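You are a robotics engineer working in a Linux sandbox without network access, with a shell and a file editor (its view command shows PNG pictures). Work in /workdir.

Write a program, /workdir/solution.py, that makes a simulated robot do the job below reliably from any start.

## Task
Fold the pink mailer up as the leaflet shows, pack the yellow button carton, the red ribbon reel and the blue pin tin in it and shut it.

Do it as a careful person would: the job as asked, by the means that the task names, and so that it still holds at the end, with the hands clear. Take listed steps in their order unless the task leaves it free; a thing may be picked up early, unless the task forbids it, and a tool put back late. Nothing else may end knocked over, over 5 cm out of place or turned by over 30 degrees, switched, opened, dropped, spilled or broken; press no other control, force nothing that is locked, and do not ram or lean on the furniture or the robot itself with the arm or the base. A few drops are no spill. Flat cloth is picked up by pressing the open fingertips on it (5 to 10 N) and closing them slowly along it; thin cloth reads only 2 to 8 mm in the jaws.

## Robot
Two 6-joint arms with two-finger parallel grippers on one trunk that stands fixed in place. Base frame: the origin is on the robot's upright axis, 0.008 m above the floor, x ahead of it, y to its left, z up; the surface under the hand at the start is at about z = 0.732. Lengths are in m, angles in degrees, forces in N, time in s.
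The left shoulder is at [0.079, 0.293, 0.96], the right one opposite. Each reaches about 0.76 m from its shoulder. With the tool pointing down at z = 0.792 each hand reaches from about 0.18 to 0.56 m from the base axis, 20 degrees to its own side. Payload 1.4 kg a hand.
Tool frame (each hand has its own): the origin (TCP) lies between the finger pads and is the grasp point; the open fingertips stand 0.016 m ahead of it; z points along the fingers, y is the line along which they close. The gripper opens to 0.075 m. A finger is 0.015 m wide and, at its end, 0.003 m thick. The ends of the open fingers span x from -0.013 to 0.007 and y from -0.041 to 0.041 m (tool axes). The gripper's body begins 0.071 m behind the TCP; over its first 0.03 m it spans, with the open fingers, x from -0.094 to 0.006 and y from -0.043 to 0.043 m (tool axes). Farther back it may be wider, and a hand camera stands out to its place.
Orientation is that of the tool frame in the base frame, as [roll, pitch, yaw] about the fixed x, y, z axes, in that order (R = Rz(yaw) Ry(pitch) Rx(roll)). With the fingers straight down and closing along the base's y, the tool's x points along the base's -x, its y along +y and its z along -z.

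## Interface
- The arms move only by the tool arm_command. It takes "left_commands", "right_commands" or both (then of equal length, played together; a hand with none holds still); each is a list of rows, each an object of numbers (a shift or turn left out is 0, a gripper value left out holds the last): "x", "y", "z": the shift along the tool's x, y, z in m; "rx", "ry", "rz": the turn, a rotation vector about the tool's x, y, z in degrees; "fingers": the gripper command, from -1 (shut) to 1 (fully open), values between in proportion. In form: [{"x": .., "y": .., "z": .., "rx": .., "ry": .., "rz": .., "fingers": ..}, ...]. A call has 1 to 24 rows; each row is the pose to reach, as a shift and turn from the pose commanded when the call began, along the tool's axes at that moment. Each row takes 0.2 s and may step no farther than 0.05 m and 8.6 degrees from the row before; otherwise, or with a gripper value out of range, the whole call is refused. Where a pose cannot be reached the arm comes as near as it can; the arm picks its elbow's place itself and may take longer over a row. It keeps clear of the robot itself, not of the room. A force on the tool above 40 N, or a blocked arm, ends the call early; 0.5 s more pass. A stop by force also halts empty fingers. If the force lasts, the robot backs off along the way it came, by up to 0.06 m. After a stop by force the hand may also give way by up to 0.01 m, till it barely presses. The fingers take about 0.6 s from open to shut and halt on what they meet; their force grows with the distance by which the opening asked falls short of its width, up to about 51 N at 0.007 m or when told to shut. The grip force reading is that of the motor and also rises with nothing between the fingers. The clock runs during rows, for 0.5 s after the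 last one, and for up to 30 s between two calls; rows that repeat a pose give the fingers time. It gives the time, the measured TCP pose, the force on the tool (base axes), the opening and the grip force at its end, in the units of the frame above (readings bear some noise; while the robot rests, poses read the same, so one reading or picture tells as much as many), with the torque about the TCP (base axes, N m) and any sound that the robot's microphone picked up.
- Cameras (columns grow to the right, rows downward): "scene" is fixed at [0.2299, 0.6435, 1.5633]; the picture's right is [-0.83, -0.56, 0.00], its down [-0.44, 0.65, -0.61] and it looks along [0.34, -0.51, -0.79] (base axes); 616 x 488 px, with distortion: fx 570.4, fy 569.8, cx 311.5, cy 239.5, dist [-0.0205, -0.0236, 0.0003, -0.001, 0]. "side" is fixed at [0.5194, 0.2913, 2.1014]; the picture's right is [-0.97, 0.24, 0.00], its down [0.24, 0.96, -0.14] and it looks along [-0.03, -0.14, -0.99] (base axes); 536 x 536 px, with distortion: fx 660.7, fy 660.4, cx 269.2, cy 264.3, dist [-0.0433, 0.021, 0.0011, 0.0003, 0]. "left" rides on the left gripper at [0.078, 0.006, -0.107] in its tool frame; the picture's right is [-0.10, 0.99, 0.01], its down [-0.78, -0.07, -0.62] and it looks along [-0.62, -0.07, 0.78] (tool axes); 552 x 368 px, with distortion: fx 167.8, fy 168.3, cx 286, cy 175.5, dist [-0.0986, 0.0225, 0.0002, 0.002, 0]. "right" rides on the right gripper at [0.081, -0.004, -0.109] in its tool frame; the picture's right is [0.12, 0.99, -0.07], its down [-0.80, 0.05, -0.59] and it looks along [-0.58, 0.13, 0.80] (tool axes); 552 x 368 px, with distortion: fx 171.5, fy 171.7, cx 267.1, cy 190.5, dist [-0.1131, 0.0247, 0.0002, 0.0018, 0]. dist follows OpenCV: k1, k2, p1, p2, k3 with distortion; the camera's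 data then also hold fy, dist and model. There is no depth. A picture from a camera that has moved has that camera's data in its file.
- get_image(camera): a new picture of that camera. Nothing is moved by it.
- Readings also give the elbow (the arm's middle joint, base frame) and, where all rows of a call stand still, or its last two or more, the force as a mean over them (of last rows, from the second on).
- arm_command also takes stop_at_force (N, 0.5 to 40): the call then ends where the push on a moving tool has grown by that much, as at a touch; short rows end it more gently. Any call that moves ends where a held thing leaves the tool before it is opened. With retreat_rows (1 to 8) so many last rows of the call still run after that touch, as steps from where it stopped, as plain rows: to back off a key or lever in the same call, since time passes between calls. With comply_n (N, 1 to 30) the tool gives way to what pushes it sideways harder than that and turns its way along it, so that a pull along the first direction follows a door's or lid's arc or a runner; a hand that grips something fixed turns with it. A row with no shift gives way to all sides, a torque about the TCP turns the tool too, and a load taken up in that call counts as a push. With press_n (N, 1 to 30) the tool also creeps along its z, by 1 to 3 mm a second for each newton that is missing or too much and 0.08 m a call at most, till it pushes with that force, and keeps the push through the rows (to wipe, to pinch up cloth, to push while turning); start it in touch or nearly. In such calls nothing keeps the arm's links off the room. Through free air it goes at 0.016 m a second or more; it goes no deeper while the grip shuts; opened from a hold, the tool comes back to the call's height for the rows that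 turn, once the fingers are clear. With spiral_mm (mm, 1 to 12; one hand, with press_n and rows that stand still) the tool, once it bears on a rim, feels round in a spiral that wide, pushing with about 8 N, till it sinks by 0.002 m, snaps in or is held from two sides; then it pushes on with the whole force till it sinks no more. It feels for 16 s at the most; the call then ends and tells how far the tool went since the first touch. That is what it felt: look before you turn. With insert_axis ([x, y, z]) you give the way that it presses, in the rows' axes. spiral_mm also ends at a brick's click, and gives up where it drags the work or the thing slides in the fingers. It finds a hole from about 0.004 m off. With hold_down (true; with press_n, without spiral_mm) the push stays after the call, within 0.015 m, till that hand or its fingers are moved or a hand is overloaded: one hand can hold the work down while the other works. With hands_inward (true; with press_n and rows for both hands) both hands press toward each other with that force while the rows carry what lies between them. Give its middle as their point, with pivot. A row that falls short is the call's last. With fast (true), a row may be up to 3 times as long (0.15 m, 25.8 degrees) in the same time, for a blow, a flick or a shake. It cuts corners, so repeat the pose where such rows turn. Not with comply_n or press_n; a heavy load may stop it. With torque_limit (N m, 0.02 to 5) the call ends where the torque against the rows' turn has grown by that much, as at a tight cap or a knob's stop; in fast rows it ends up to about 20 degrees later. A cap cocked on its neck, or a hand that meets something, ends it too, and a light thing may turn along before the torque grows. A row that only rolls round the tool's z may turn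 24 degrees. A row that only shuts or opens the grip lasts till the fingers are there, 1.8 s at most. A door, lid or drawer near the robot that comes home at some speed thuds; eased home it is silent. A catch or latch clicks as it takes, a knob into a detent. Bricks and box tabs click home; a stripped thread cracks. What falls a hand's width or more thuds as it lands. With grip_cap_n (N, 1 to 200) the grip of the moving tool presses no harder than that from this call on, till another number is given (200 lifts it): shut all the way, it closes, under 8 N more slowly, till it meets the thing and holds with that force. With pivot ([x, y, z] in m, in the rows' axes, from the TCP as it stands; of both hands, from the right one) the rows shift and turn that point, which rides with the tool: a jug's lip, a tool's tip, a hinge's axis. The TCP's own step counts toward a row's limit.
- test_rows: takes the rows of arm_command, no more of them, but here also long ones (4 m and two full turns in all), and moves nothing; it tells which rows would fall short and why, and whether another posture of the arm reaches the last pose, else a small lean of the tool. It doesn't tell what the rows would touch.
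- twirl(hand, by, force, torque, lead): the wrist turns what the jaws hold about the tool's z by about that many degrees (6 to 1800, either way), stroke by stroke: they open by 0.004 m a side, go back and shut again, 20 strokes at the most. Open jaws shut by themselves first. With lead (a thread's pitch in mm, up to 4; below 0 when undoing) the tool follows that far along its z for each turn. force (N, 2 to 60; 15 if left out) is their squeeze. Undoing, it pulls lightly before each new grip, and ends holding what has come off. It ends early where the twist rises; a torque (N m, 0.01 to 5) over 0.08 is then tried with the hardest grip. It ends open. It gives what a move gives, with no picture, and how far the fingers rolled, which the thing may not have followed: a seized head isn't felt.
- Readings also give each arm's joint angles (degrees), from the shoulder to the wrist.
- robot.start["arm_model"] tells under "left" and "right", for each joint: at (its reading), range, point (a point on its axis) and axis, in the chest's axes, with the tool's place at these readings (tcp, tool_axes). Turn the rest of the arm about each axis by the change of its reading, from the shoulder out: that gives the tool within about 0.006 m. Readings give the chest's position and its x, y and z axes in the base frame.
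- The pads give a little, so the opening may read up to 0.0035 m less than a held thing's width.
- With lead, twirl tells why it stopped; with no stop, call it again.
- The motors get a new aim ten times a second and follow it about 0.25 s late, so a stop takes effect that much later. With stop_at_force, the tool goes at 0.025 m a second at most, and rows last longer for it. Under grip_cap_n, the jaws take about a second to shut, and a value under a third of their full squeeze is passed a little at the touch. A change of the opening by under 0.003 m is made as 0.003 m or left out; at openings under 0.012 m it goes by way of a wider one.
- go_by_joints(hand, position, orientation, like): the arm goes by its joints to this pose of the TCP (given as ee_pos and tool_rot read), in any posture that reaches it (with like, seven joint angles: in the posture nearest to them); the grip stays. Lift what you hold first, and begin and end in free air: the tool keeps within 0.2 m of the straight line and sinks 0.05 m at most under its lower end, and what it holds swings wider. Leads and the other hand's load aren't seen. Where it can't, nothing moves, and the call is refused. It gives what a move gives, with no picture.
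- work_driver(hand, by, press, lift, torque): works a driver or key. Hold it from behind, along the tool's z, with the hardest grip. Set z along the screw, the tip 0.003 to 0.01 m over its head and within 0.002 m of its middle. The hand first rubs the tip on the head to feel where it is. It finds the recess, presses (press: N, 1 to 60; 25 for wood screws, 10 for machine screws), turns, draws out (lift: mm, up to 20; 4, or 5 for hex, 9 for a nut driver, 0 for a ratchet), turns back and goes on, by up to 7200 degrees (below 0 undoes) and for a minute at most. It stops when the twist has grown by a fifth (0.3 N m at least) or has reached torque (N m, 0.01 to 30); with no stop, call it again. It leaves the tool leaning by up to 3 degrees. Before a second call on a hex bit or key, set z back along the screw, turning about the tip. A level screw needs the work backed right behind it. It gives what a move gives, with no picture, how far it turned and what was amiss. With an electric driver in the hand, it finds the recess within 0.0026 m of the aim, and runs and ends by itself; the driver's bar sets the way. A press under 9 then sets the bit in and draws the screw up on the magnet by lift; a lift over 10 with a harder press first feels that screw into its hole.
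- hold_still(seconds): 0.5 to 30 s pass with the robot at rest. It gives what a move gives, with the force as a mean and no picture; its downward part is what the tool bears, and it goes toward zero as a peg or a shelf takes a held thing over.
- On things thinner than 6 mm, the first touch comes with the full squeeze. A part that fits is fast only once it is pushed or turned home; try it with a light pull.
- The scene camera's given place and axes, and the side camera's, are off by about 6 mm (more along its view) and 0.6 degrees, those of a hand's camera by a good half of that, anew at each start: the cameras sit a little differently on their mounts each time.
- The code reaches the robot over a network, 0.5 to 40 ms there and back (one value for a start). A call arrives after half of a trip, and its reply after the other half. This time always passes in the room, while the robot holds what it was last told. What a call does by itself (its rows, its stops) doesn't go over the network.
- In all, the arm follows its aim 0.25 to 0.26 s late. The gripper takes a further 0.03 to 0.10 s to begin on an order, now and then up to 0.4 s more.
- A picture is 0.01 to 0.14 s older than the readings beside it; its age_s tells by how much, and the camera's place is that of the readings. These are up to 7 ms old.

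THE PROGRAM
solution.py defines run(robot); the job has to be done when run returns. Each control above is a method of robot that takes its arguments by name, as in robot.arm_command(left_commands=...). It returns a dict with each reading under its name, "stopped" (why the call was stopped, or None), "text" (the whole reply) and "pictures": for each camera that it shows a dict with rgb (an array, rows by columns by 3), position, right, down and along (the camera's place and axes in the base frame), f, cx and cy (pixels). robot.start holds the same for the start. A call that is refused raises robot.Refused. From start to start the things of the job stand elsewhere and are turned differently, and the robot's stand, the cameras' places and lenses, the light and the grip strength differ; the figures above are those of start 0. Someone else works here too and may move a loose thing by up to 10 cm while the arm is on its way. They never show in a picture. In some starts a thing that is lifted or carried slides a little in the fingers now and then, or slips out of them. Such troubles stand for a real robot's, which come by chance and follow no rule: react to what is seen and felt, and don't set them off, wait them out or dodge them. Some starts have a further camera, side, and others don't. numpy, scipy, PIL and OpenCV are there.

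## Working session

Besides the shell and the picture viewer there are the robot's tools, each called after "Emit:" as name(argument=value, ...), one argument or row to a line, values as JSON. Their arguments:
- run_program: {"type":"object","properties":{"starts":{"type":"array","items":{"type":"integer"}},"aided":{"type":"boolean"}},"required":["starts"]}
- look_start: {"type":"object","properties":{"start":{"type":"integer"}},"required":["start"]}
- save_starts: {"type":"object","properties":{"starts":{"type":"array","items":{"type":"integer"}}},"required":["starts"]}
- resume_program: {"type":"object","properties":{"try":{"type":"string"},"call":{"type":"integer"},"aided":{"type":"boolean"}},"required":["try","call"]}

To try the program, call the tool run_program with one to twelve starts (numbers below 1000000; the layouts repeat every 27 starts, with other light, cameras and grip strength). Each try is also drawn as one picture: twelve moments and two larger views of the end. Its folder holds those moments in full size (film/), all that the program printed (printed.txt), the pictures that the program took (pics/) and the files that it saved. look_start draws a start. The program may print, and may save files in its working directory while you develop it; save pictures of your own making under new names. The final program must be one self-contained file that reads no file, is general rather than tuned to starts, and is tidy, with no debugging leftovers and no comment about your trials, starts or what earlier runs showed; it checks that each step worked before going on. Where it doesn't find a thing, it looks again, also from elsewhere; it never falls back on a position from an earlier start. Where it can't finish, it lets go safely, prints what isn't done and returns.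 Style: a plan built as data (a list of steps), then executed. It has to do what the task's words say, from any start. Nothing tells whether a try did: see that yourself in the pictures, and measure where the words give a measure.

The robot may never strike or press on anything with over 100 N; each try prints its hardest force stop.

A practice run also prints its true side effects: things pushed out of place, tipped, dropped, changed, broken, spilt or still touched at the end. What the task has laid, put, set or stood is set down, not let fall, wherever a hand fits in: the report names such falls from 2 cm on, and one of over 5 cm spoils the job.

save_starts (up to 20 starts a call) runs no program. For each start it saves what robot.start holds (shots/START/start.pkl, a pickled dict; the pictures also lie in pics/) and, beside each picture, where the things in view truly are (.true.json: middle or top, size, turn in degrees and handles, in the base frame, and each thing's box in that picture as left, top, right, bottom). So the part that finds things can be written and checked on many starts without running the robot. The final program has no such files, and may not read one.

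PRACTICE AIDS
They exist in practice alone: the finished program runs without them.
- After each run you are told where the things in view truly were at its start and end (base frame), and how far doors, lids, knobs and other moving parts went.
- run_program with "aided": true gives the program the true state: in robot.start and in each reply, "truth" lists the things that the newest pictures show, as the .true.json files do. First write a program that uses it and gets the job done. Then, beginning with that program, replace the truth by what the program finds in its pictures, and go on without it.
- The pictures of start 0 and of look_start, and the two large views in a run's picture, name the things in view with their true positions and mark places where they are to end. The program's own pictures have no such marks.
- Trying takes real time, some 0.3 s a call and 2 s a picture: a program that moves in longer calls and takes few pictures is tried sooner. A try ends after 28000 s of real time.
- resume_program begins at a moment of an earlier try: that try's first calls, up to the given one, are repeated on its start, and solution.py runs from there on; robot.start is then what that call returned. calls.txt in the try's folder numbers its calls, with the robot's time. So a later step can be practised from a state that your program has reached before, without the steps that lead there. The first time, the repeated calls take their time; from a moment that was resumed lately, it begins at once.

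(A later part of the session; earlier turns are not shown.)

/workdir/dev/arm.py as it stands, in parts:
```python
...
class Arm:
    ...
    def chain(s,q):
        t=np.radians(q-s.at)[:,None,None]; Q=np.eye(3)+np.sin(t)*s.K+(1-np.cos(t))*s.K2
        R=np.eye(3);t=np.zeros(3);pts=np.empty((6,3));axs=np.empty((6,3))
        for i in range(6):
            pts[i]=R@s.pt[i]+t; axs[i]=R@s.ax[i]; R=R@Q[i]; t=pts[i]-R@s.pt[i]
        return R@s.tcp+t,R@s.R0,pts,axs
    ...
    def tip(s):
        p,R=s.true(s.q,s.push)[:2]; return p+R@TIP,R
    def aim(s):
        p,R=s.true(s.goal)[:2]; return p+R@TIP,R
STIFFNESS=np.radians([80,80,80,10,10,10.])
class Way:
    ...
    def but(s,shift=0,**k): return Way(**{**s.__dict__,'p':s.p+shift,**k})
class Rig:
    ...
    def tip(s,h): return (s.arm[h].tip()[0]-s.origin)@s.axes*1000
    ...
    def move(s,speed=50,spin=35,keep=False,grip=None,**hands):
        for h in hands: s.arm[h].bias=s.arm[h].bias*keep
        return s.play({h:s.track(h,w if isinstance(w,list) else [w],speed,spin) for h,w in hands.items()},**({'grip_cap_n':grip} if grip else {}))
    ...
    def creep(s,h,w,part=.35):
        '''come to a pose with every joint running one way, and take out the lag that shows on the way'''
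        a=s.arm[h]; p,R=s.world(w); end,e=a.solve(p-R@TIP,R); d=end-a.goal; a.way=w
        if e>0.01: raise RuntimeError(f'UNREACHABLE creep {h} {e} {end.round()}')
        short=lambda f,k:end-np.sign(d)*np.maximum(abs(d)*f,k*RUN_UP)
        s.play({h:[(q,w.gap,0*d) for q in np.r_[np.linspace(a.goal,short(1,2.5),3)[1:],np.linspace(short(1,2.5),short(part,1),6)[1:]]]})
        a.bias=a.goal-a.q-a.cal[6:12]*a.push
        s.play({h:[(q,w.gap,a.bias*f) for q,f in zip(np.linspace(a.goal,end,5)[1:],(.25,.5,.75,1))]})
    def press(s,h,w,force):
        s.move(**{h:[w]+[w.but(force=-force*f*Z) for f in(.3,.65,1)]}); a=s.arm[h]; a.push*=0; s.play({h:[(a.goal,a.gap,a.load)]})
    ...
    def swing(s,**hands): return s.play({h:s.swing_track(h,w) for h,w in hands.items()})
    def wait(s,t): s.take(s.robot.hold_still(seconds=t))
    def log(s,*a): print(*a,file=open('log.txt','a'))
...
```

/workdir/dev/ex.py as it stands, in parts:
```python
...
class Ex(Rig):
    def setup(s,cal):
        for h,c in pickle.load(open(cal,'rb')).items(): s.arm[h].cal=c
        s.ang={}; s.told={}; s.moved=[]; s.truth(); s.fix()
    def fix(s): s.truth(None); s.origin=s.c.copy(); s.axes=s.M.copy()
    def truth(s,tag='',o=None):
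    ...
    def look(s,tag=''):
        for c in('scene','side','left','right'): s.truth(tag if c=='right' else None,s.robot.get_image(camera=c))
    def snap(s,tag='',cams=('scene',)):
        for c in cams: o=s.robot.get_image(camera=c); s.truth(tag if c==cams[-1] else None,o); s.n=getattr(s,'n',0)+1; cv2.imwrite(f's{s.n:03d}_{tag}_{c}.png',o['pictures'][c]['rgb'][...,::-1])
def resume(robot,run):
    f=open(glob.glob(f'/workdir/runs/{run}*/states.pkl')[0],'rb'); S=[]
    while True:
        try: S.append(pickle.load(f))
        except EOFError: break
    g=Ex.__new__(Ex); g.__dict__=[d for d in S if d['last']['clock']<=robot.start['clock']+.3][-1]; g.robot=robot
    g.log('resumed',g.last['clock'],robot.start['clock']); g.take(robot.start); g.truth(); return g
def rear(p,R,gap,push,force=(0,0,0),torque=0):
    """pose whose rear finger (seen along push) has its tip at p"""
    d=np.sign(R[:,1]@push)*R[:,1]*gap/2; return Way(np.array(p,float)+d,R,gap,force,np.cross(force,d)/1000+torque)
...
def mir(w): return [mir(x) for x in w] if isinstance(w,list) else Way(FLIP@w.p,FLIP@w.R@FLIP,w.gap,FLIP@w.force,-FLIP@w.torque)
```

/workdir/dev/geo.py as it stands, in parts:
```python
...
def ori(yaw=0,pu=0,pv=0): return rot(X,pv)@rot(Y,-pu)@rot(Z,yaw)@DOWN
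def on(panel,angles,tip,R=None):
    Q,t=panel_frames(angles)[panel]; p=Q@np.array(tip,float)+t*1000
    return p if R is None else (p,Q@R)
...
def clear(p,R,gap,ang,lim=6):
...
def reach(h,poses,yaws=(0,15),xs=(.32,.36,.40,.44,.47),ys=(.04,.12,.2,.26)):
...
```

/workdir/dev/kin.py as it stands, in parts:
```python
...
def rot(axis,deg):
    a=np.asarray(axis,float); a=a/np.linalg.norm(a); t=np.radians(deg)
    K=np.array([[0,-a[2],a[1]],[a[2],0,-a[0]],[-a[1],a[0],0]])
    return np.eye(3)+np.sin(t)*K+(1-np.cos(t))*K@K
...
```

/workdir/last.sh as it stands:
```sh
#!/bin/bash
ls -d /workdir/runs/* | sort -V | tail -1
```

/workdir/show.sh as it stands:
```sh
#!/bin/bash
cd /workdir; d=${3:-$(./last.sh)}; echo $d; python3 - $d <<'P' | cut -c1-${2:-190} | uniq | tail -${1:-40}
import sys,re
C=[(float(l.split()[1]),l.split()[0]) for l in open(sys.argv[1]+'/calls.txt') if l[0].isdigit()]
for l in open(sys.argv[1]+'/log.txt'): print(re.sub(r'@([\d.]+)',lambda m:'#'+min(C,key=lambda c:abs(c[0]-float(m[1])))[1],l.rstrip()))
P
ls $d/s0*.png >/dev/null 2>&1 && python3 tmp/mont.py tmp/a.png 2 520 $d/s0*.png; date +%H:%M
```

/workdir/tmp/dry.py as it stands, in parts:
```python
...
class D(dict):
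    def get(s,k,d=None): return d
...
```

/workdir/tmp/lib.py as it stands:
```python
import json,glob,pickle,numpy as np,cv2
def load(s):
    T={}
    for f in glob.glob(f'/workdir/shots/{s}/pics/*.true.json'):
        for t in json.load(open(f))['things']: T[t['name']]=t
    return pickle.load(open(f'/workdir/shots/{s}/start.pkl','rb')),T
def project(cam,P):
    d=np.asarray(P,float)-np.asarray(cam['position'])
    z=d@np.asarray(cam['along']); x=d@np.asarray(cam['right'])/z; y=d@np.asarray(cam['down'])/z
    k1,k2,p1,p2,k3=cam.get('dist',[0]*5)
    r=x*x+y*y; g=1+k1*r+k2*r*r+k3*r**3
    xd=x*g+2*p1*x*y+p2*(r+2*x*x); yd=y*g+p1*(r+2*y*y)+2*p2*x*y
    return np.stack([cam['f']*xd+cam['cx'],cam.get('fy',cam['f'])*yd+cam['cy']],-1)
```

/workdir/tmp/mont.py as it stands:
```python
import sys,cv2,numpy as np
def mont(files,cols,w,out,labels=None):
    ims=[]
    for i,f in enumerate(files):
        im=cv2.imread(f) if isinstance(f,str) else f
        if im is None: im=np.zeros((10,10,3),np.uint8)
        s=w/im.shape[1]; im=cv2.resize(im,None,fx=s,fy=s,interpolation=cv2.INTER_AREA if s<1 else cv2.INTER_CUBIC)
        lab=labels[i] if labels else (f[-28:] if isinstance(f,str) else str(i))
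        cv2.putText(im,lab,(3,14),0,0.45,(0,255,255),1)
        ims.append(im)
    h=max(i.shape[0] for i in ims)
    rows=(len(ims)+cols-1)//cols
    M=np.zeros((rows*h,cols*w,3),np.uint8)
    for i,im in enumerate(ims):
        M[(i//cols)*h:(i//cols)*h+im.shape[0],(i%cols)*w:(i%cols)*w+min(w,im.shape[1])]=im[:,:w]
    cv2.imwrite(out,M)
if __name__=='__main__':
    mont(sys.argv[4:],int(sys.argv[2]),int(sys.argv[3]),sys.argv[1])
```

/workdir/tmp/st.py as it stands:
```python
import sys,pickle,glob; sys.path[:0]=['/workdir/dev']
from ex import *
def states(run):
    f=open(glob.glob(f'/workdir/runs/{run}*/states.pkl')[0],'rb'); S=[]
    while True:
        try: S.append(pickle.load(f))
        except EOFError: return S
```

Emit:
resume_program(
  try="067_start7",
  call=88,
  aided=true,
)

```text
start 7: the program ran to its end; ended at 236 s after 59 calls; force stops 0; side effects: none; picture: runs/068_start7/film.png
truly, at the start (base frame, m): pink mailer middle [0.348, 0.094, 0.741], turned -79.0 degrees; yellow button carton middle [0.457, -0.227, 0.757], turned 136.0 degrees; pink mailer inside top [0.352, 0.095, 0.742], turned -79.0 degrees; red ribbon reel middle [0.307, -0.225, 0.758], turned 7.0 degrees; blue pin tin middle [0.376, -0.238, 0.756], turned 52.0 degrees; pink mailer front wall middle [0.259, 0.077, 0.741], turned to 0.0 degrees (shut 90.0, open 0.0); pink mailer right front ear middle [0.283, -0.037, 0.741], turned to -0.0 degrees (shut 90.0, open 0.0); notions board middle [0.373, -0.232, 0.744], turned -87.0 degrees; pink mailer right outer wall middle [0.372, -0.028, 0.741], turned to -0.0 degrees (shut 90.0, open 0.0); pink mailer right wall top middle [0.379, -0.063, 0.741], turned to 0.0 degrees (shut 90.0, open 0.0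); pink mailer right inner wall middle [0.385, -0.096, 0.741], turned to 0.0 degrees (shut 90.0, open 0.0); pink mailer left front ear middle [0.237, 0.191, 0.741], turned to -0.0 degrees (shut 90.0, open 0.0); pink mailer back wall middle [0.437, 0.112, 0.741], turned to -0.0 degrees (shut 90.0, open 0.0); pink mailer left outer wall middle [0.323, 0.217, 0.741], turned to -0.0 degrees (shut 90.0, open 0.0); pink mailer right back ear middle [0.458, -0.002, 0.741], turned to 0.0 degrees (shut 90.0, open 0.0); pink mailer left wall top middle [0.316, 0.251, 0.741], turned to 0.0 degrees (shut 90.0, open 0.0)
truly, at the end (base frame, m): pink mailer middle [0.355, 0.092, 0.741], turned -87.0 degrees; yellow button carton middle [0.457, -0.227, 0.757], turned 136.0 degrees; pink mailer inside top [0.359, 0.093, 0.743], turned -87.0 degrees; red ribbon reel middle [0.307, -0.225, 0.758], turned 7.0 degrees; blue pin tin middle [0.376, -0.238, 0.756], turned 52.0 degrees; pink mailer right wall top middle [0.363, -0.067, 0.741], turned to 1.2 degrees (shut 90.0, open 0.0); pink mailer left inner wall middle [0.345, 0.286, 0.742], turned to 1.2 degrees (shut 90.0, open 0.0); pink mailer right back ear middle [0.424, -0.02, 0.771], turned to 10.6 degrees (shut 90.0, open 0.0); pink mailer right inner wall middle [0.364, -0.101, 0.743], turned to 1.2 degrees (shut 90.0, open 0.0); pink mailer right outer wall middle [0.361, -0.032, 0.741], turned to 0.1 degrees (shut 90.0, open 0.0); pink mailer left wall top middle [0.347, 0.252, 0.741], turned to 1.3 degrees (shut 90.0, open 0.0); pink mailer right lid wing middle [0.44, -0.001, 0.861], turned to 47.1 degrees (shut 90.0, open 0.0); pink mailer right front ear middle [0.29, -0.026, 0.77], turned to -14.2 degrees (shut 90.0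, open 0.0); pink mailer left outer wall middle [0.348, 0.217, 0.741], turned to -0.0 degrees (shut 90.0, open 0.0); pink mailer left front ear middle [0.312, 0.183, 0.775], turned to 83.9 degrees (shut 90.0, open 0.0); pink mailer left back ear middle [0.415, 0.212, 0.77], turned to 5.5 degrees (shut 90.0, open 0.0)
truly, parts that move: pink mailer front wall turns from 90 (shut) to 0 (open) degrees: 0 at the start, 0 to 86.5 on the way, 80 at the end; pink mailer right front ear turns from 90 (shut) to 0 (open) degrees: -0 at the start, -16.4 to -0 on the way, -14.2 at the end; pink mailer right outer wall turns from 90 (shut) to 0 (open) degrees: -0 at the start, -4.5 to 3.8 on the way, 0.1 at the end; pink mailer right wall top turns from 90 (shut) to 0 (open) degrees: 0 at the start, 0 to 2.3 on the way, 1.2 at the end; pink mailer right inner wall turns from 90 (shut) to 0 (open) degrees: 0 at the start, 0 to 1.4 on the way, 1.2 at the end; pink mailer left front ear turns from 90 (shut) to 0 (open) degrees: -0 at the start, -14.1 to 146.4 on the way, 83.9 at the end; pink mailer back wall turns from 90 (shut) to 0 (open) degrees: -0 at the start, -0 to 144.6 on the way, 71.8 at the end; pink mailer left outer wall turns from 90 (shut) to 0 (open) degrees: -0 at the start, -11.7 to 0.8 on the way, -0 at the end
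```

```bash
cd /workdir && ./show.sh 28
```

```text
/workdir/runs/068_start7
resumed 138.9 138.9
 #88 c 0,0,0 5,0 back=137 bearL=-2 bearR=-3 lid=2 outerR=-0 | l 20,32,42 e-11,2,1 F-2,5,8 g0
over #90 c 0,0,0 5,0 back=145 bearL=-19 bearR=-19 | l 13,33,35 e-10,3,1 F5,2,6 g0
rel #95 c 0,0,0 5,0 back=82 bearR=-5 | l 107,173,211 e0,3,2 F-4,-2,-1 g0
ear30 #102 c 0,0,0 5,0 bearL=-5 wingL=2 | l 80,146,34 e40,15,18 F4,2,8 g0
ear90 #103 c 1,-1,6 5,4 bearL=22 innerL=2 outerL=-12 outerR=4 topL=3 wingL=48 | l 46,105,28 e32,11,12 F6,6,0 g0
ear152 #104 c 1,-1,0 5,0 back=130 bearL=0 outerL=-0 outerR=-0 wingL=24 | l 47,51,23 e13,-1,7 F-2,2,2 g0
held #105 c 1,-1,0 5,0  | l 47,51,23 e13,-1,7 F-1,2,3 g0
rel #106 c -6,1,0 8,0 bearL=6 topL=1 | l 16,147,72 e1,0,1 F0,-1,-2 g0
ear30 #112 c -6,1,0 8,0 fearL=34 | l -46,130,14 e-6,-1,-2 F-4,1,0 g0
ear90 #113 c -5,-1,5 8,3 fearL=39 outerL=-11 outerR=3 topL=8 | l -39,125,19 e-25,31,3 F-6,20,17 g0
ear152 #114 c -1,-10,0 7,0 fearL=146 front=82 outerL=-0 outerR=-0 topL=1 | l -44,58,14 e-10,6,-2 F0,2,1 g0
held #115 c -1,-10,0 7,0 back=81 front=80 | l -41,55,16 e-7,2,-0 F-0,0,1 g0
rel #116 c -1,-10,0 7,0 fearL=84 | l -15,147,70 e0,-0,-1 F0,-0,-2 g0
ear30 #126 c -2,-1,1 6,0 bearR=10 wingR=8 | r 43,-135,16 e3,-4,-0 F5,-3,-1 g0
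ear90 #127 c -4,0,2 5,1 bearR=21 outerR=-4 topR=2 wingR=60 | r 37,-127,20 e23,-32,4 F4,-12,3 g0
ear152 #128 c 14,10,1 13,1 wingR=88 | r 75,-112,23 e42,-60,7 F-4,-18,9 g0
held #129 c 14,10,1 13,1  | r 76,-112,22 e42,-60,6 F-4,-17,8 g0
rel #130 c -14,5,0 3,0 bearR=11 outerR=-0 wingR=50 | r 16,-147,71 e0,1,-0 F-0,1,-3 g0
ear30 #136 c -14,5,0 3,0  | r -31,-127,20 e10,5,4 F-2,-1,1 g0
ear90 #137 c -14,5,0 3,0  | r -14,-90,17 e0,4,1 F-4,-2,1 g0
ear152 #138 c -14,5,0 3,0 back=72 | r -39,-51,15 e-5,1,-1 F-3,-3,0 g0
held #139 c -14,5,0 3,0  | r -39,-51,15 e-5,1,-1 F-3,-2,1 g0
rel #140 c -14,5,0 3,0 wingR=47 | r -14,-148,70 e1,-1,-1 F-1,-0,-2 g0
ears #145 c -13,4,0 3,0  | l -14,186,71 e1,1,0 F-0,-2,-2 g0
13:03
```

```bash
cd /workdir && cat > tmp/r.py <<'E'
import sys; sys.path[:0]=['/workdir/dev','/workdir/tmp']
from ops import *
from st import *
for d in states('068')[3:7]:
    a=d['arm']['left']; p,R=a.tip(); p=(p-d['origin'])@d['axes']*1000; R=d['axes'].T@R
    print(d['last']['clock'],p,a.way.p,a.q-a.goal,a.force,d['last']['left_torque'],geo.clear(p,R,0,{'front':86,'back':82},15),'cam',p+R@(88,0,-134),'wrist',(a.chain(a.q)[2][3:5]-d['origin'])@d['axes']*1000)
E
python3 tmp/r.py; ls runs/068_start7/film runs/068_start7/pics | tr '\n' ' '
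```

```text
155.3 [ 91.9 156.8  32. ] [ 91.4 133.6  16. ] [-0.9 -2.8 -1.3  4.   5.6  2.3] [-0.6  3.7 15.6] [2.0, 0.19, 0.14] {'body>wingL': 9} cam [ 89.9 308.8  83. ] wrist [[121.4 234.5 273. ]
 [151.1 235.1 194.6]]
157.5 [ 80.1 146.1  33.7] [ 40.4 131.2  16. ] [-0.  -3.1 -1.4 -3.9  4.9 -2.2] [3.4 2.6 7.6] [1.32, 0.23, -0.31] {'f+>bearL': 11, 'f->bearL': 7, 'body>wingL': 6} cam [ 74.2 298.8  82.1] wrist [[ 42.9 225.6 271.3]
 [ 92.5 225.4 203.8]]
159.7 [ 45.8 105.2  27.8] [14.  94.5 16. ] [-1.2 -0.9 -0.5 -4.6  2.8 -1.1] [5.1 6.5 0.4] [-0.24, 0.05, -0.16] {'f+>bearL': 12, 'f->bearL': 15} cam [ 26.1 257.2  75.1] wrist [[-36.1 185.7 253.8]
 [ 29.3 175.  202.5]]
161.8 [47.1 51.  23. ] [33.9 52.4 16. ] [ 0.1 -0.2 -0.3 -2.5  1.  -0.1] [-2.4  2.   2.4] [-0.05, 0.08, -0.04] {'f+>back': 10, 'f->back': 13, 'f+>bearL': 15, 'body>wingL': 4} cam [ 31.1 204.6  65.8] wrist [[-36.9 142.6 243.6]
 [ 30.2 120.1 198.7]]
runs/068_start7/film: 00_132s.png 01_140s.png 02_151s.png 03_160s.png 04_171s.png 05_185s.png 06_189s.png 07_212s.png 08_216s.png 09_230s.png 10_236s.png 11_236s.png  runs/068_start7/pics: 119_scene.json 119_scene.png 120_side.json 120_side.png 121_left.json 121_left.png 122_right.json 122_right.png 124_scene.json 124_scene.png 125_side.json 125_side.png 126_left.json 126_left.png 127_right.json 127_right.png 137_scene.json 137_scene.png 138_side.json 138_side.png 139_left.json 139_left.png 140_right.json 140_right.png 148_scene.json 148_scene.png 149_side.json 149_side.png 150_left.json 150_left.png 151_right.json 151_right.png 164_scene.json 164_scene.png 165_side.json 165_side.png 166_left.json 166_left.png 167_right.json 167_right.png 175_scene.json 175_scene.png 176_side.json 176_side.png 177_left.json 177_left.png 178_right.json 178_right.png 180_scene.json 180_scene.png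 181_side.json 181_side.png 
```

View /workdir/tmp/a.png

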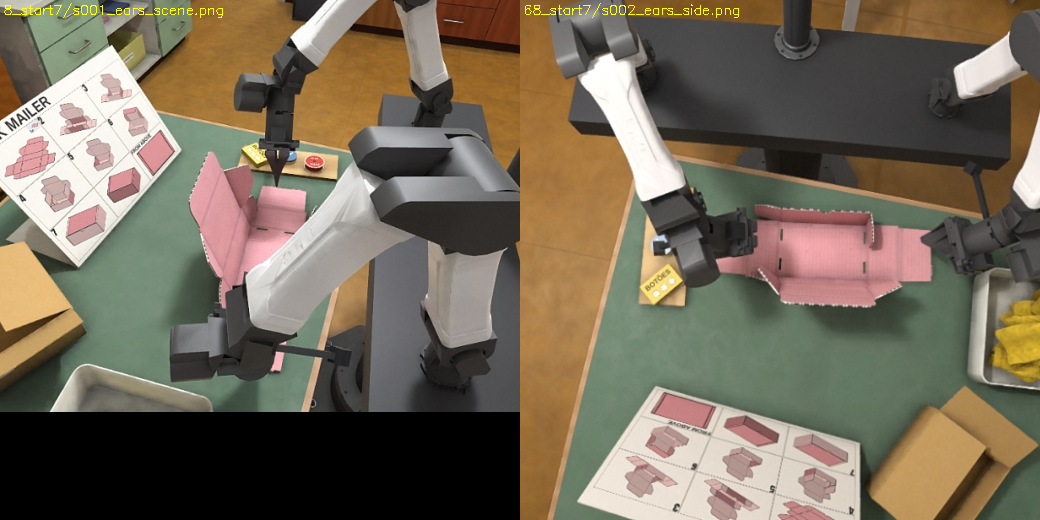

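```bash
cd /workdir && cat > dev/ops.py <<'E'
from ex import *
I=np.interp
OTHER={'left':'right','right':'left'}
def side(h): return (lambda w:w) if h=='left' else mir
def sc(d): return np.sin(np.radians(d)),np.cos(np.radians(d))
def hand(yaw,pitch,lean): return rot(Y,-pitch)@ori(yaw,0,-lean)
def go(g,h,ways,speed=50,spin=35,**k): return g.move(speed,spin,**k,**{h:side(h)(ways)})
def back_off(w,d): return w.but(-d*w.R[:,2],force=(0,0,0),torque=(0,0,0))
PARK=Way((0,190,130),hand(0,20,20))
def hold(g,h,w):
    g.fix(); M=side(h); g.swing(**{h:M(back_off(w,100))}); go(g,h,back_off(w,15),120); g.press(h,M(w),20); g.fix()
def leave(g,h):
    w=g.arm[h].way; g.move(120,**{h:[back_off(w,0),back_off(w,100)]}); park(g,h)
def park(g,h): g.swing(**{h:side(h)(PARK)})
def drag(g,x,y,yaw=0):
    def D(w,f=0): L=Way((0,125,w),hand(0,10,15),0,(0,0,-f)); return dict(left=L,right=mir(L))
    g.fix(); g.swing(**D(30)); g.move(**D(0)); g.move(**D(0,3)); g.origin[:2]=x,y; g.axes=rot(Z,yaw)
    for k in range(3):
        g.move(30,10,**D(0,3)); g.truth('drag'); l,r=(g.arm[h].tip()[0] for h in g.arm)
        g.origin[:2]+=[x,y]-(l+r)[:2]/2; g.axes=rot(Z,yaw-np.degrees(np.arctan2((r-l)[0],(l-r)[1])))@g.axes
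    g.fix(); g.move(**D(0,3)); g.move(**D(0)); g.move(**D(40)); g.truth('up'); g.fix()
def prise(g,h,hinge,out,R0,width,top=42,wide=75,inset=6,force=24,grip=16):
    """pivot finger inside the hinge, the other outside the free edge"""
    ax=np.cross(out,Z); hinge=np.array(hinge,float); a=g.arm[h]; g.fix()
    P=lambda w,t,gap=wide,f=0,m=0:rear(hinge-inset*out+w*Z,rot(ax,t)@R0,gap,out,-f*Z,m*ax)
    g.swing(**{h:P(45,-2)}); g.move(**{h:P(20,-2)}); g.creep(h,P(0,-2)); a.push*=0
    g.move(keep=True,**{h:[P(0,-2,wide,force*k,-.3*k) for k in(.2,.55,1)]})
    g.move(keep=True,grip=grip,**{h:P(0,-2,width+4,force,-.3).but(gap=width-8)})
    g.move(200,50,keep=True,**{h:[P(1+t/25,t,width+4-t/15,force-t/8,.3).but(gap=width-8) for t in np.arange(9.5,top,9.5)]}); g.truth('prise')
    if a.width>width-6: g.wait(2)
    g.move(60,35,**{h:[P(2,top*.55,width,force*.4).but(gap=width-8),P(2,top*.55,wide,3),P(25,top*.55),P(50,0)]}); g.truth('rel')
def overfold(g,h,A,angle,top=141):
    for f in(3,4.5,6,7.5,9,11,13):
        go(g,h,A(f))
        if angle()>top: break
    g.wait(5); g.truth(f'over {f} {angle():.0f}')
def front_wall(g):
    P=lambda u,w,gap=50,f=(0,0,0):rear((u,25,w),hand(-90,20,30),gap,X,f)
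    def A(r,th,fr=0,fn=0,deep=0):
        N=rot(Y,th); p=-59*X+N@(-r,0,-1)+deep*np.array([.34,0,-.94]); return P(p[0],p[2],40,N@(fr,0,fn))
    def angle():
        a=g.arm['right']; R=g.axes.T@a.tip()[1]; p=g.tip('right')-np.sign(R[0,1])*R[:,1]*a.width/2; return np.degrees(np.arctan2(p[2],-59-p[0]))+1.5
    hold(g,'left',Way((30,15,1),hand(0,0,35))); g.swing(right=mir(P(-130,50))); go(g,'right',[P(-130,20),P(-128,3)])
    go(g,'right',[A(62,t,1,1.5,17) for t in(20,30,42,55,70)]+[A(46,t,0,3) for t in(85,100,115,130)],40)
    overfold(g,'right',lambda f:A(46,143,0,f),angle)
    go(g,'right',[A(46,t) for t in(130,110,90)]+[P(-75,46),P(-80,90)],70); g.truth('rel'); park(g,'right'); leave(g,'left')
SIDE_HOLD=Way((0,128,1),hand(0,10,38))
def back_wall(g):
    W=lambda th,r,v=58,f=0,n=0:Way(on('back',dict(back=th),(59+r,v,n+I(th,(20,90),(-25,-3)))),hand(0,I(th,(20,100),(25,0)),42),0,f*rot(Y,-th)@Z)
    def angle(): p=g.tip('left'); return np.degrees(np.arctan2(p[2],p[0]-59))+3.5
    hold(g,'right',SIDE_HOLD); g.swing(left=W(20,196,110,0,70))
    go(g,'left',[W(20,196,100,0,15),W(20,196,85),W(20,196)]+[W(t,206-t/3,58,1.2) for t in range(30,91,10)],80)
    go(g,'left',[W(102,165,58,1.5),W(115,120,58,2),W(122,80,50,3),W(128,52,30,3)],60)
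    overfold(g,'left',lambda f:W(138,50,30,f),angle)
    go(g,'left',[W(128,55,30),W(118,90,50),W(108,150),W(95,175),W(76,175),W(70,190,190)],80); g.look('rel'); park(g,'left')
def ear_way(s,e,f=0):
    """left ear of the front (s=-1) or back (s=1) wall, pushed by the far finger"""
    sn,cs=sc(e); d=np.array([-s*sn,cs,0]); n=np.array([-s*cs,-sn,0])
    if s>0: pitch,lean,gap,w,off=(I(e,(0,45,90,140),k) for k in((15,15,18,26),(38,38,36,32),(75,55,35,0),(28,24,20,14),(1.5,3,5,5)))
    else: pitch,lean,gap,w,off=(I(e,(0,45,90,150),k) for k in((5,3,0,0),(36,36,34,25),(0,25,52,26),(18,18,18,18),(5,5,5,2)))
    return rear(np.array([61*s,90,w])+44*d-off*n,hand(-90,pitch,lean),gap,-X,f*n)
def ear(g,h,s,top=150):
    g.fix(); w=ear_way(s,0).but((s*(16 if s>0 else 26),0,0)); g.swing(**{h:side(h)(w.but((-s*10,35,35)))})
    go(g,h,[w.but((0,28,0)),w.but((0,-2,0))]); g.truth('ear')
    for es in((0,15,30),(45,60,75,90),(105,120,135,top)):
        go(g,h,[ear_way(s,e,.8) for e in es]); g.truth(f'ear{es[-1]}')
    g.wait(5)
    go(g,h,[ear_way(s,e) for e in(135,115,95,80)]+[ear_way(s,80).but((0,30,60))],70); g.look('rel')
def flap_way(alpha,bend,f=0):
    D=lambda a:np.array([0,*sc(a)[::-1]]); phi=alpha+bend
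    C=np.array([-5,93.3,0])+63.1*D(alpha)+6.6*D(alpha+bend/2); R=hand(0,20,I(phi,(60,130,200,250),(40,25,15,0)))
    edge=C+60*D(phi)+22*R[:,2]*(0,1,1)-9*D(180-40); face=C+40*D(phi)-I(phi,(150,220),(4.5,1.5))*D(phi+90); k=I(phi,(50,80),(0,1)); p=edge+k*(face-edge); p[2]=max(p[2],3)
    return rear(p,R,I(phi,(110,170),(0,72)) if phi<190 else 95-p[1]+I(phi,(190,230),(14,0)),Y,f*D(phi+90))
def flap(g,h):
    n='LR'[h=='right']; s=1-2*(h=='right')
    for k in range(4):
        prise(g,h,(-5,s*156.4,0),s*Y,side(h)(Way(X,hand(0,20,0))).R,66.3,42,75,1.5); g.look()
        if g.ang.get('top'+n,99)+g.ang.get('inner'+n,99)>10: break
    w=flap_way(0,15); go(g,h,w.but((0,30,50)),80); hold(g,OTHER[h],Way((-8,35,1),hand(0,20,25)))
    go(g,h,[w.but((0,22,0)),w]); g.truth('under')
    for ab in(((8,22),(20,28),(35,32)),((50,36),(65,40),(80,43),(90,48)),((90,65),(90,80),(90,95)),((90,110),(90,125),(90,140)),((90,155),(90,170))):
        go(g,h,[flap_way(*x,1.5) for x in ab],grip=45); g.snap(str(ab[-1][1]),(OTHER[h],))
    w=flap_way(90,180); go(g,h,w.but(gap=0)); g.snap('pinch',(OTHER[h],)); g.log(g.last['text'][-300:])
    go(g,h,[w.but(gap=40),back_off(w,80).but(gap=40)],80); g.look('rel'); park(g,h); leave(g,OTHER[h])
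E
cat > solution.py <<'E'
import sys; sys.path[:0]=['/workdir/dev']
from ops import *
def run(robot):
    g=Ex(robot); g.setup('/workdir/tmp/cal7.pkl')
    drag(g,.38,.06); park(g,'right')
    for k in range(4):
        prise(g,'left',(59,100,0),X,hand(-90,0,-5),61,50,70,grip=18)
        if g.ang.get('back',99)>12: break
    else: return
    for k in range(4):
        prise(g,'left',(-59,50,0),-X,hand(-90,0,8),62.3,40)
        if g.ang.get('front',99)>12: break
    else: return
    front_wall(g); back_wall(g)
    ear(g,'left',1); ear(g,'left',-1); leave(g,'right'); hold(g,'left',SIDE_HOLD)
    ear(g,'right',1); ear(g,'right',-1); park(g,'right'); leave(g,'left'); g.look('ears')
E
python3 tmp/dry.py; cat > tmp/r.py <<'E'
import sys; sys.path[:0]=['/workdir/dev']
from ops import *
for s,n in((1,'bearL'),(-1,'fearL')):
    A={'front':84,'back':82,'bearL':88 if s<0 else -5,'fearL':-10}
    for d in(28,12,-2):
        w=ear_way(s,0).but((s*(16 if s>0 else 26),d,0)); print('in',geo.clear(w.p,w.R,w.gap,A,12))
    for e in(0,30,60,90,120,150):
        w=ear_way(s,e); print(n,e,geo.clear(w.p,w.R,w.gap,{**A,n:e},10))
A={'front':84,'back':82,'bearL':90,'fearL':90}
for a,b in((0,15),(8,22),(35,32),(65,40),(90,48),(90,80),(90,110),(90,140),(90,170),(90,180)):
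    w=flap_way(a,b); print(a,b,w.p,round(w.gap),geo.clear(w.p,w.R,w.gap,{**A,'outerL':a,'topL':b/2,'innerL':b/2},8))
E
python3 tmp/r.py | tr -d "'"
```

```text
near limit right [ 63.  17. 133.  -5.  83. -42.] [0.2 0.2] [-107.  -25.   59.]
near limit right [ 63.  19. 133.  -8.  83. -42.] [0.2 0.2] [-105.  -25.   12.]
near limit left [  7.  -2. 167.   0.  58. -71.] [0.2 0.2] [-92. 132.  18.]
dry ok
in {f->outerL: 8, f->topL: 5, f->innerL: 5}
in {f+>bearL: 4, f->outerL: 5, f->topL: 9}
in {f+>bearL: 1, f->outerL: 5, f+>wingL: 9}
bearL 0 {f+>bearL: -1, f->outerL: 5}
bearL 30 {f+>bearL: -1, f->outerL: 5}
bearL 60 {f+>bearL: -1, f->outerL: 5}
bearL 90 {f->base: 6, f+>bearL: 1, f->outerL: 5}
bearL 120 {f->base: 7, f->bearL: 8, f+>bearL: 1}
bearL 150 {f->base: 10, f->bearL: 3, f+>bearL: 1}
in {}
in {}
in {f+>fearL: 11}
fearL 0 {f->fearL: 3, f+>fearL: -1}
fearL 30 {f+>fearL: -1}
fearL 60 {f+>fearL: -1}
fearL 90 {f->front: 3, f->fearL: 3, f+>fearL: 1}
fearL 120 {f->front: -1, f->fearL: -1, f+>fearL: -1}
fearL 150 {f->front: -1, f->fearL: 3, f+>fearL: -1}
0 15 [ -5.  213.7   3. ] 0 {f->innerL: -1, f+>innerL: 0, body z: 38}
8 22 [ -5.  206.7  19.3] 0 {f->innerL: -1, f+>innerL: 4}
35 32 [ -5.  167.6  75.6] 0 {f->innerL: -1, f+>innerL: 2}
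65 40 [ -5.  114.5 103.6] 0 {f->innerL: 1, f+>innerL: 3}
90 48 [-2.7 79.3 92.9] 34 {f->innerL: 1}
90 80 [-0.9 84.3 67.5] 72 {f->innerL: 1}
90 110 [-2.5 76.5 48.6] 56 {f->innerL: 0}
90 140 [-4.4 77.5 34. ] 35 {f+>fearL: 4, f+>outerL: 0, f+>topL: 3, f->innerL: -1}
90 170 [-5.  86.7 24.5] 17 {f+>fearL: 3, f+>outerL: 0, f->topL: 7, f+>topL: 0, f->innerL: 0, f+>innerL: 7}
90 180 [-5.  90.1 23.1] 10 {f->fearL: 3, f+>fearL: 3, f->outerL: 7, f+>outerL: 0, f->topL: 0, f+>topL: 0, f->innerL: 0, f+>innerL: 7}
```

```bash
cd /workdir && python3 - <<'E'
s=open('dev/ops.py').read()
s=s.replace("(I(e,(0,45,90,150),k) for k in((5,3,0,0),(36,36,34,25),(0,25,52,26),(18,18,18,18),(5,5,5,2)))","(I(e,(0,45,80,120,150),k) for k in((0,0,0,0,0),(26,30,30,25,22),(0,30,58,52,27),(18,)*5,(5,5,5,4,2)))")
open('dev/ops.py','w').write(s)
E
python3 tmp/dry.py
```

```text
near limit right [ 63.  17. 133.  -5.  83. -42.] [0.2 0.2] [-107.  -25.   59.]
near limit right [ 63.  19. 133.  -8.  83. -42.] [0.2 0.2] [-105.  -25.   12.]
dry ok
```

Emit:
run_program(
  starts=[7],
  aided=true,
)

```text
start 7: the program ran to its end; ended at 225 s after 137 calls; force stops 0; side effects: none; picture: runs/069_start7/film.png
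truly, at the start (base frame, m): pink mailer middle [0.348, 0.094, 0.741], turned -79.0 degrees; yellow button carton middle [0.457, -0.227, 0.757], turned 136.0 degrees; pink mailer inside top [0.352, 0.095, 0.742], turned -79.0 degrees; red ribbon reel middle [0.307, -0.225, 0.758], turned 7.0 degrees; blue pin tin middle [0.376, -0.238, 0.756], turned 52.0 degrees; pink mailer front wall middle [0.259, 0.077, 0.741], turned to 0.0 degrees (shut 90.0, open 0.0); pink mailer right front ear middle [0.283, -0.037, 0.741], turned to -0.0 degrees (shut 90.0, open 0.0); notions board middle [0.373, -0.232, 0.744], turned -87.0 degrees; pink mailer right outer wall middle [0.372, -0.028, 0.741], turned to -0.0 degrees (shut 90.0, open 0.0); pink mailer right wall top middle [0.379, -0.063, 0.741], turned to 0.0 degrees (shut 90.0, open 0.0); pink mailer right inner wall middle [0.385, -0.096, 0.741], turned to 0.0 degrees (shut 90.0, open 0.0); pink mailer left front ear middle [0.237, 0.191, 0.741], turned to -0.0 degrees (shut 90.0, open 0.0); pink mailer back wall middle [0.437, 0.112, 0.741], turned to -0.0 degrees (shut 90.0, open 0.0); pink mailer left outer wall middle [0.323, 0.217, 0.741], turned to -0.0 degrees (shut 90.0, open 0.0); pink mailer right back ear middle [0.458, -0.002, 0.741], turned to 0.0 degrees (shut 90.0, open 0.0); pink mailer left wall top middle [0.316, 0.251, 0.741], turned to 0.0 degrees (shut 90.0, open 0.0)
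truly, at the end (base frame, m): pink mailer middle [0.439, 0.06, 0.741], turned -81.0 degrees; yellow button carton middle [0.457, -0.23, 0.757], turned 135.0 degrees; pink mailer inside top [0.443, 0.061, 0.743], turned -81.0 degrees; red ribbon reel middle [0.307, -0.227, 0.758], turned 7.0 degrees; blue pin tin middle [0.376, -0.239, 0.756], turned 51.0 degrees; pink mailer right lid wing middle [0.529, -0.033, 0.861], turned to -1.2 degrees (shut 90.0, open 0.0); pink mailer left lid wing middle [0.497, 0.176, 0.861], turned to -1.3 degrees (shut 90.0, open 0.0); pink mailer right inner wall middle [0.469, -0.132, 0.742], turned to 1.0 degrees (shut 90.0, open 0.0); pink mailer left inner wall middle [0.409, 0.252, 0.742], turned to 0.8 degrees (shut 90.0, open 0.0); pink mailer right wall top middle [0.463, -0.098, 0.741], turned to 0.8 degrees (shut 90.0, open 0.0); pink mailer right back ear middle [0.502, -0.042, 0.773], turned to 37.6 degrees (shut 90.0, open 0.0); pink mailer left wall top middle [0.414, 0.218, 0.741], turned to 0.8 degrees (shut 90.0, open 0.0); pink mailer left back ear middle [0.478, 0.183, 0.772], turned to 12.9 degrees (shut 90.0, open 0.0); pink mailer right outer wall middle [0.458, -0.063, 0.741], turned to 0.0 degrees (shut 90.0, open 0.0); pink mailer left outer wall middle [0.42, 0.184, 0.741], turned to -0.0 degrees (shut 90.0, open 0.0); pink mailer left front ear middle [0.338, 0.162, 0.757], turned to 0.4 degrees (shut 90.0, open 0.0)
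truly, parts that move: pink mailer front wall turns from 90 (shut) to 0 (open) degrees: 0 at the start, 0 to 76.7 on the way, 33.5 at the end; pink mailer right front ear turns from 90 (shut) to 0 (open) degrees: -0 at the start, -2.6 to 0.5 on the way, -1 at the end; pink mailer right outer wall turns from 90 (shut) to 0 (open) degrees: -0 at the start, -12.3 to 2.3 on the way, 0 at the end; pink mailer right wall top turns from 90 (shut) to 0 (open) degrees: 0 at the start, -0.1 to 8.5 on the way, 0.8 at the end; pink mailer right inner wall turns from 90 (shut) to 0 (open) degrees: 0 at the start, 0 to 1.8 on the way, 1 at the end; pink mailer left front ear turns from 90 (shut) to 0 (open) degrees: -0 at the start, -3.8 to 0.4 on the way, 0.4 at the end; pink mailer back wall turns from 90 (shut) to 0 (open) degrees: -0 at the start, -0 to 144.5 on the way, 82.9 at the end; pink mailer left outer wall turns from 90 (shut) to 0 (open) degrees: -0 at the start, -6.4 to 0.2 on the way, -0 at the end
```

```bash
cd /workdir && ./show.sh 40
```

```text
/workdir/runs/069_start7
 #1 c 348,94,741 11,0  |
drag #4 c -20,14,0 9,0  | l -36,138,-1 e-36,13,-1 F-5,5,10 g0 r 3,-121,2 e3,4,2 F2,1,2 g0
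drag #5 c -23,9,0 4,0  | l -41,131,-0 e-41,6,-0 F-6,3,8 g0 r 5,-124,2 e5,1,2 F2,0,3 g0
drag #6 c -21,5,0 2,0  | l -38,126,-1 e-38,1,-1 F-5,1,7 g0 r 8,-127,2 e8,-2,2 F2,-2,4 g0
up #9 c 0,2,0 2,0  | l 3,125,42 e3,-0,2 F-1,-0,-2 g0 r 1,-124,41 e1,1,1 F1,0,-2 g0
prise #17 c -0,-2,0 3,0  | l 75,99,18 e1,-1,-8 F4,1,14 g54
rel #18 c -6,-4,0 6,0  | l 92,101,51 e5,1,1 F-4,2,1 g70
prise #25 c 1,-1,0 5,0 back=3 | l 72,99,19 e-2,-1,-6 F-0,0,18 g53
rel #26 c -0,-1,0 6,0  | l 96,100,50 e8,-0,0 F-3,2,-0 g70
prise #33 c -3,-2,0 6,0 back=50 bearL=5 | l 75,100,21 e1,-0,-5 F3,1,15 g56
rel #35 c -4,-2,0 6,0 back=20 bearL=1 | l 95,98,52 e7,-2,2 F-3,2,1 g70
prise #42 c 0,0,0 6,0 front=40 | l -83,51,18 e-5,1,-4 F-2,1,18 g58
rel #44 c 1,-0,0 6,0 front=18 | l -95,51,49 e-4,1,-1 F3,-1,-2 g75
over 11 170 #58 c 14,-3,0 13,0 front=74 | r -24,-42,9 e-20,-17,-27 F-8,-0,3 g40
rel #59 c 14,-2,0 13,0 front=42 | r -55,-23,100 e2,2,2 F0,-1,-2 g50
over 6 145 #74 c 0,0,0 13,0 back=144 bearL=-19 bearR=-19 lid=2 | l 15,32,36 e-9,2,0 F4,2,8 g0
rel #75 c 0,0,0 13,0 back=83 bearR=-5 | l 133,191,175 e0,1,-0 F-4,-1,-0 g0
ear #82 c 0,0,0 13,0 bearL=-4 | l 44,131,19 e2,-2,1 F-2,1,1 g74
ear30 #83 c 0,0,0 13,0 bearL=21 wingL=-2 | l 16,129,21 e5,-1,3 F4,-0,-2 g62
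ear90 #84 c 1,-0,0 13,0 bearL=24 | l 33,126,23 e32,31,8 F-2,15,12 g35
ear150 #85 c 22,-14,3 3,2 bearL=30 outerL=-6 outerR=2 topL=5 | l 75,106,30 e41,51,16 F-5,16,12 g14
rel #87 c -4,-8,0 13,0 bearL=15 outerL=-0 outerR=0 topL=1 | l 4,131,78 e4,-1,3 F-0,-1,-1 g40
ear #93 c 0,0,0 13,0 fearL=-4 | l -101,150,11 e-9,18,-7 F-3,6,3 g0
ear30 #94 c 12,-2,0 9,0  | l -90,155,9 e-36,24,-9 F-8,4,5 g20
ear90 #95 c 20,-5,0 6,0 fearL=-1 | l -94,153,4 e-49,58,-14 F-7,11,8 g56
ear150 #96 c 20,-6,0 6,0 front=13 | l -100,137,3 e-49,84,-15 F-6,13,3 g34
rel #98 c 37,-10,0 0,0 front=34 | l -46,131,81 e1,-2,3 F-0,-1,-2 g58
ear #110 c 0,0,0 0,0 back=79 | r 43,-135,18 e1,-3,-0 F-3,-3,3 g73
ear30 #111 c 0,0,0 0,0 bearR=18 | r 16,-132,20 e4,-3,3 F4,-2,-1 g62
ear90 #112 c 1,1,0 0,0 bearR=25 | r 26,-127,23 e26,-32,8 F-6,-12,10 g35
ear150 #113 c 30,16,8 12,2 bearR=43 innerR=2 outerL=-2 outerR=-12 topL=5 topR=8 | r 73,-98,33 e38,-43,19 F-5,-14,9 g12
rel #115 c 22,15,0 9,0 bearL=13 bearR=38 outerL=-0 outerR=-0 topL=1 topR=1 | r 3,-131,76 e3,2,1 F-0,1,-2 g39
ear #121 c 0,0,0 9,0 fearR=-3 | r -94,-146,13 e-2,-14,-5 F-3,-5,1 g0
ear30 #122 c 0,0,0 9,0 fearR=-1 | r -47,-129,19 e6,1,1 F-4,-0,1 g20
ear90 #123 c 0,0,0 9,0  | r -44,-89,18 e2,5,-0 F-5,-1,1 g57
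ear150 #124 c 0,0,0 9,0 back=83 | r -57,-48,17 e-7,5,-1 F-4,-2,1 g27
rel #126 c -1,0,0 9,0  | r -45,-131,80 e2,2,2 F-1,1,-3 g59
ears #133 c -1,0,0 9,0  | l -2,188,131 e-2,-2,1 F3,-0,-0 g0
13:13
```

```bash
cd /workdir && python3 - <<'E'
s=open('dev/arm.py').read()
s=s.replace("    def press(s,h,w,force):","""    def follow(s,h,ways,limit=12,tol=5,speed=60,grip=None):
        '''go from pose to pose against a load, leaning in by as much as the tip lags; False where that takes over limit newtons'''
        a=s.arm[h]
        for w in ways:
            for _ in range(4):
                s.move(speed,keep=True,grip=grip,**{h:w}); lag=a.goal-a.q-a.cal[6:12]*a.push; p=a.tip()[0]; pts,axs=a.chain(a.q)[2:]
                J=np.c_[np.cross(axs,p-pts),.05*axs]; a.effort=np.linalg.lstsq(J/STIFFNESS[:,None],a.load+lag,rcond=.02)[0][:3]@s.axes
                if np.linalg.norm(a.effort)>limit: return False
                a.bias=a.bias+.6*lag
                if np.linalg.norm(a.aim()[0]-p)*1000<tol: break
        return True
    def press(s,h,w,force):""")
open('dev/arm.py','w').write(s)
s=open('dev/ops.py').read()
a=s.index("def overfold"); b=s.index("def flap_way")
s=s[:a]+'''def sweep(g,h,ways,tag='',**k):
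    ok=g.follow(h,side(h)(ways),**k); g.truth(f'{tag} {"" if ok else "JAM"}{g.arm[h].effort.round()}'); return ok
def front_wall(g):
    P=lambda u,w,gap=50,f=(0,0,0):rear((u,25,w),hand(-90,20,30),gap,X,f)
    def A(r,th,fr=0,fn=0,deep=0):
        N=rot(Y,th); p=-59*X+N@(-r,0,-1)+deep*np.array([.34,0,-.94]); return P(p[0],p[2],40,N@(fr,0,fn))
    hold(g,'left',Way((30,15,1),hand(0,0,35))); g.swing(right=mir(P(-130,50))); go(g,'right',[P(-130,20),P(-128,4)])
    sweep(g,'right',[A(62,t,2,2.5,13) for t in(22,34,46,58,70)],70) and sweep(g,'right',[A(48,t,0,4) for t in(85,100,115,130)],130) and sweep(g,'right',[A(48,142,0,5)],142,tol=2.5)
    g.wait(5); go(g,'right',[A(48,t) for t in(130,110,90)]+[P(-75,46),P(-80,90)],70); g.truth('rel'); park(g,'right'); leave(g,'left')
SIDE_HOLD=Way((0,128,1),hand(0,10,38))
def back_wall(g):
    W=lambda th,r,v=58,f=0,n=0:Way(on('back',dict(back=th),(59+r,v,n+I(th,(20,90),(-25,-3)))),hand(0,I(th,(20,100),(25,0)),42),0,f*rot(Y,-th)@Z)
    hold(g,'right',SIDE_HOLD); g.swing(left=W(20,196,110,0,70))
    go(g,'left',[W(20,196,100,0,15),W(20,196,85),W(20,196)]+[W(t,206-t/3,58,1.2) for t in range(30,91,10)],80)
    go(g,'left',[W(102,165,58,1.5),W(115,120,58,2),W(122,80,50,3)],60)
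    sweep(g,'left',[W(128,52,30,4),W(141,50,30,5)],141,tol=2.5); g.wait(5)
    go(g,'left',[W(128,55,30),W(118,90,50),W(108,150),W(95,175),W(76,175),W(70,190,190)],80); g.look('rel'); park(g,'left')
def ear_way(s,e,f=0):
    """left ear of the front (s=-1) or back (s=1) wall"""
    sn,cs=sc(e); d=np.array([-s*sn,cs,0]); n=np.array([-s*cs,-sn,0])
    pitch=I(e,(0,70,150),(-8,4,22) if s>0 else (12,4,-6))
    return Way(np.array([61*s,90,I(e,(0,90),(14,18))])+42*d-3.5*n,hand(I(e,(0,120),(55,70)),pitch,30),0,f*n)
def ear(g,h,s,top=150):
    g.fix(); w=ear_way(s,0).but((s*20,0,0)); g.swing(**{h:side(h)(Way((0,175,60),hand(55,10,30)))})
    go(g,h,[w.but((-s*30,36,25)),w.but((0,30,5)),w],90)
    sweep(g,h,[ear_way(s,e,1.2) for e in(0,20,40)],'ear40',limit=8) and sweep(g,h,[ear_way(s,e,1) for e in(60,80,100)],100,limit=8) and sweep(g,h,[ear_way(s,e,1) for e in(120,138,top)],top,limit=8,tol=3)
    g.wait(5)
    go(g,h,[ear_way(s,e) for e in(135,115,95,80)]+[ear_way(s,80).but((-5,60,40))],70); g.look('rel')
'''+s[b:]
open('dev/ops.py','w').write(s)
E
cat > solution.py <<'E'
import sys; sys.path[:0]=['/workdir/dev']
from ops import *
def run(robot):
    g=resume(robot,'069')
    front_wall(g)
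    if g.ang.get('front',99)<75: return
    back_wall(g)
    ear(g,'left',1); ear(g,'left',-1); leave(g,'right'); hold(g,'left',SIDE_HOLD)
    ear(g,'right',1); ear(g,'right',-1); park(g,'right'); leave(g,'left'); g.look('ears')
E
python3 tmp/dry.py 069 44; cat > tmp/r.py <<'E'
import sys; sys.path[:0]=['/workdir/dev']
from ops import *
for s,n in((1,'bearL'),(-1,'fearL')):
    A={'front':84,'back':82,'bearL':88 if s<0 else -5,'fearL':-10}
    for e in(0,30,60,90,120,150):
        w=ear_way(s,e); print(n,e,{k:v for k,v in geo.clear(w.p,w.R,w.gap,{**A,n:e},15).items() if n not in k and 'outer' not in k and 'base' not in k})
    for h in('left','right'): geo.reach(h,[(w.p,w.R) for w in side(h)([ear_way(s,e) for e in(-25,0,30,60,90,120,150)])],(0,),(.37,.40,.43,.46),(.04,.14,.24))
E
python3 tmp/r.py | tr -d "'"
```

```text
dry ok
bearL 0 {body z: 36}
bearL 30 {body z: 39}
bearL 60 {}
bearL 90 {}
bearL 120 {body z: 39}
bearL 150 {body>wingL: 6, body z: 37}
y 0.04        ok        ok        ok        ok |
y 0.14        ok        ok        ok    15@0:4 |
y 0.24        ok        ok 187@6:234     36@1: |
y 0.04        ok        ok        ok        ok |
y 0.14        ok        ok        ok     16@0: |
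y 0.24        ok        ok 367@6:234     42@0: |
fearL 0 {}
fearL 30 {}
fearL 60 {}
fearL 90 {}
fearL 120 {}
fearL 150 {f+>front: 14}
y 0.04        ok        ok        ok        ok |
y 0.14        ok        ok        ok        ok |
y 0.24        ok        ok        ok        ok |
y 0.04        ok        ok        ok        ok |
y 0.14        ok        ok        ok        ok |
y 0.24    34@6:6    24@6:6    15@6:6     6@6:6 |
```

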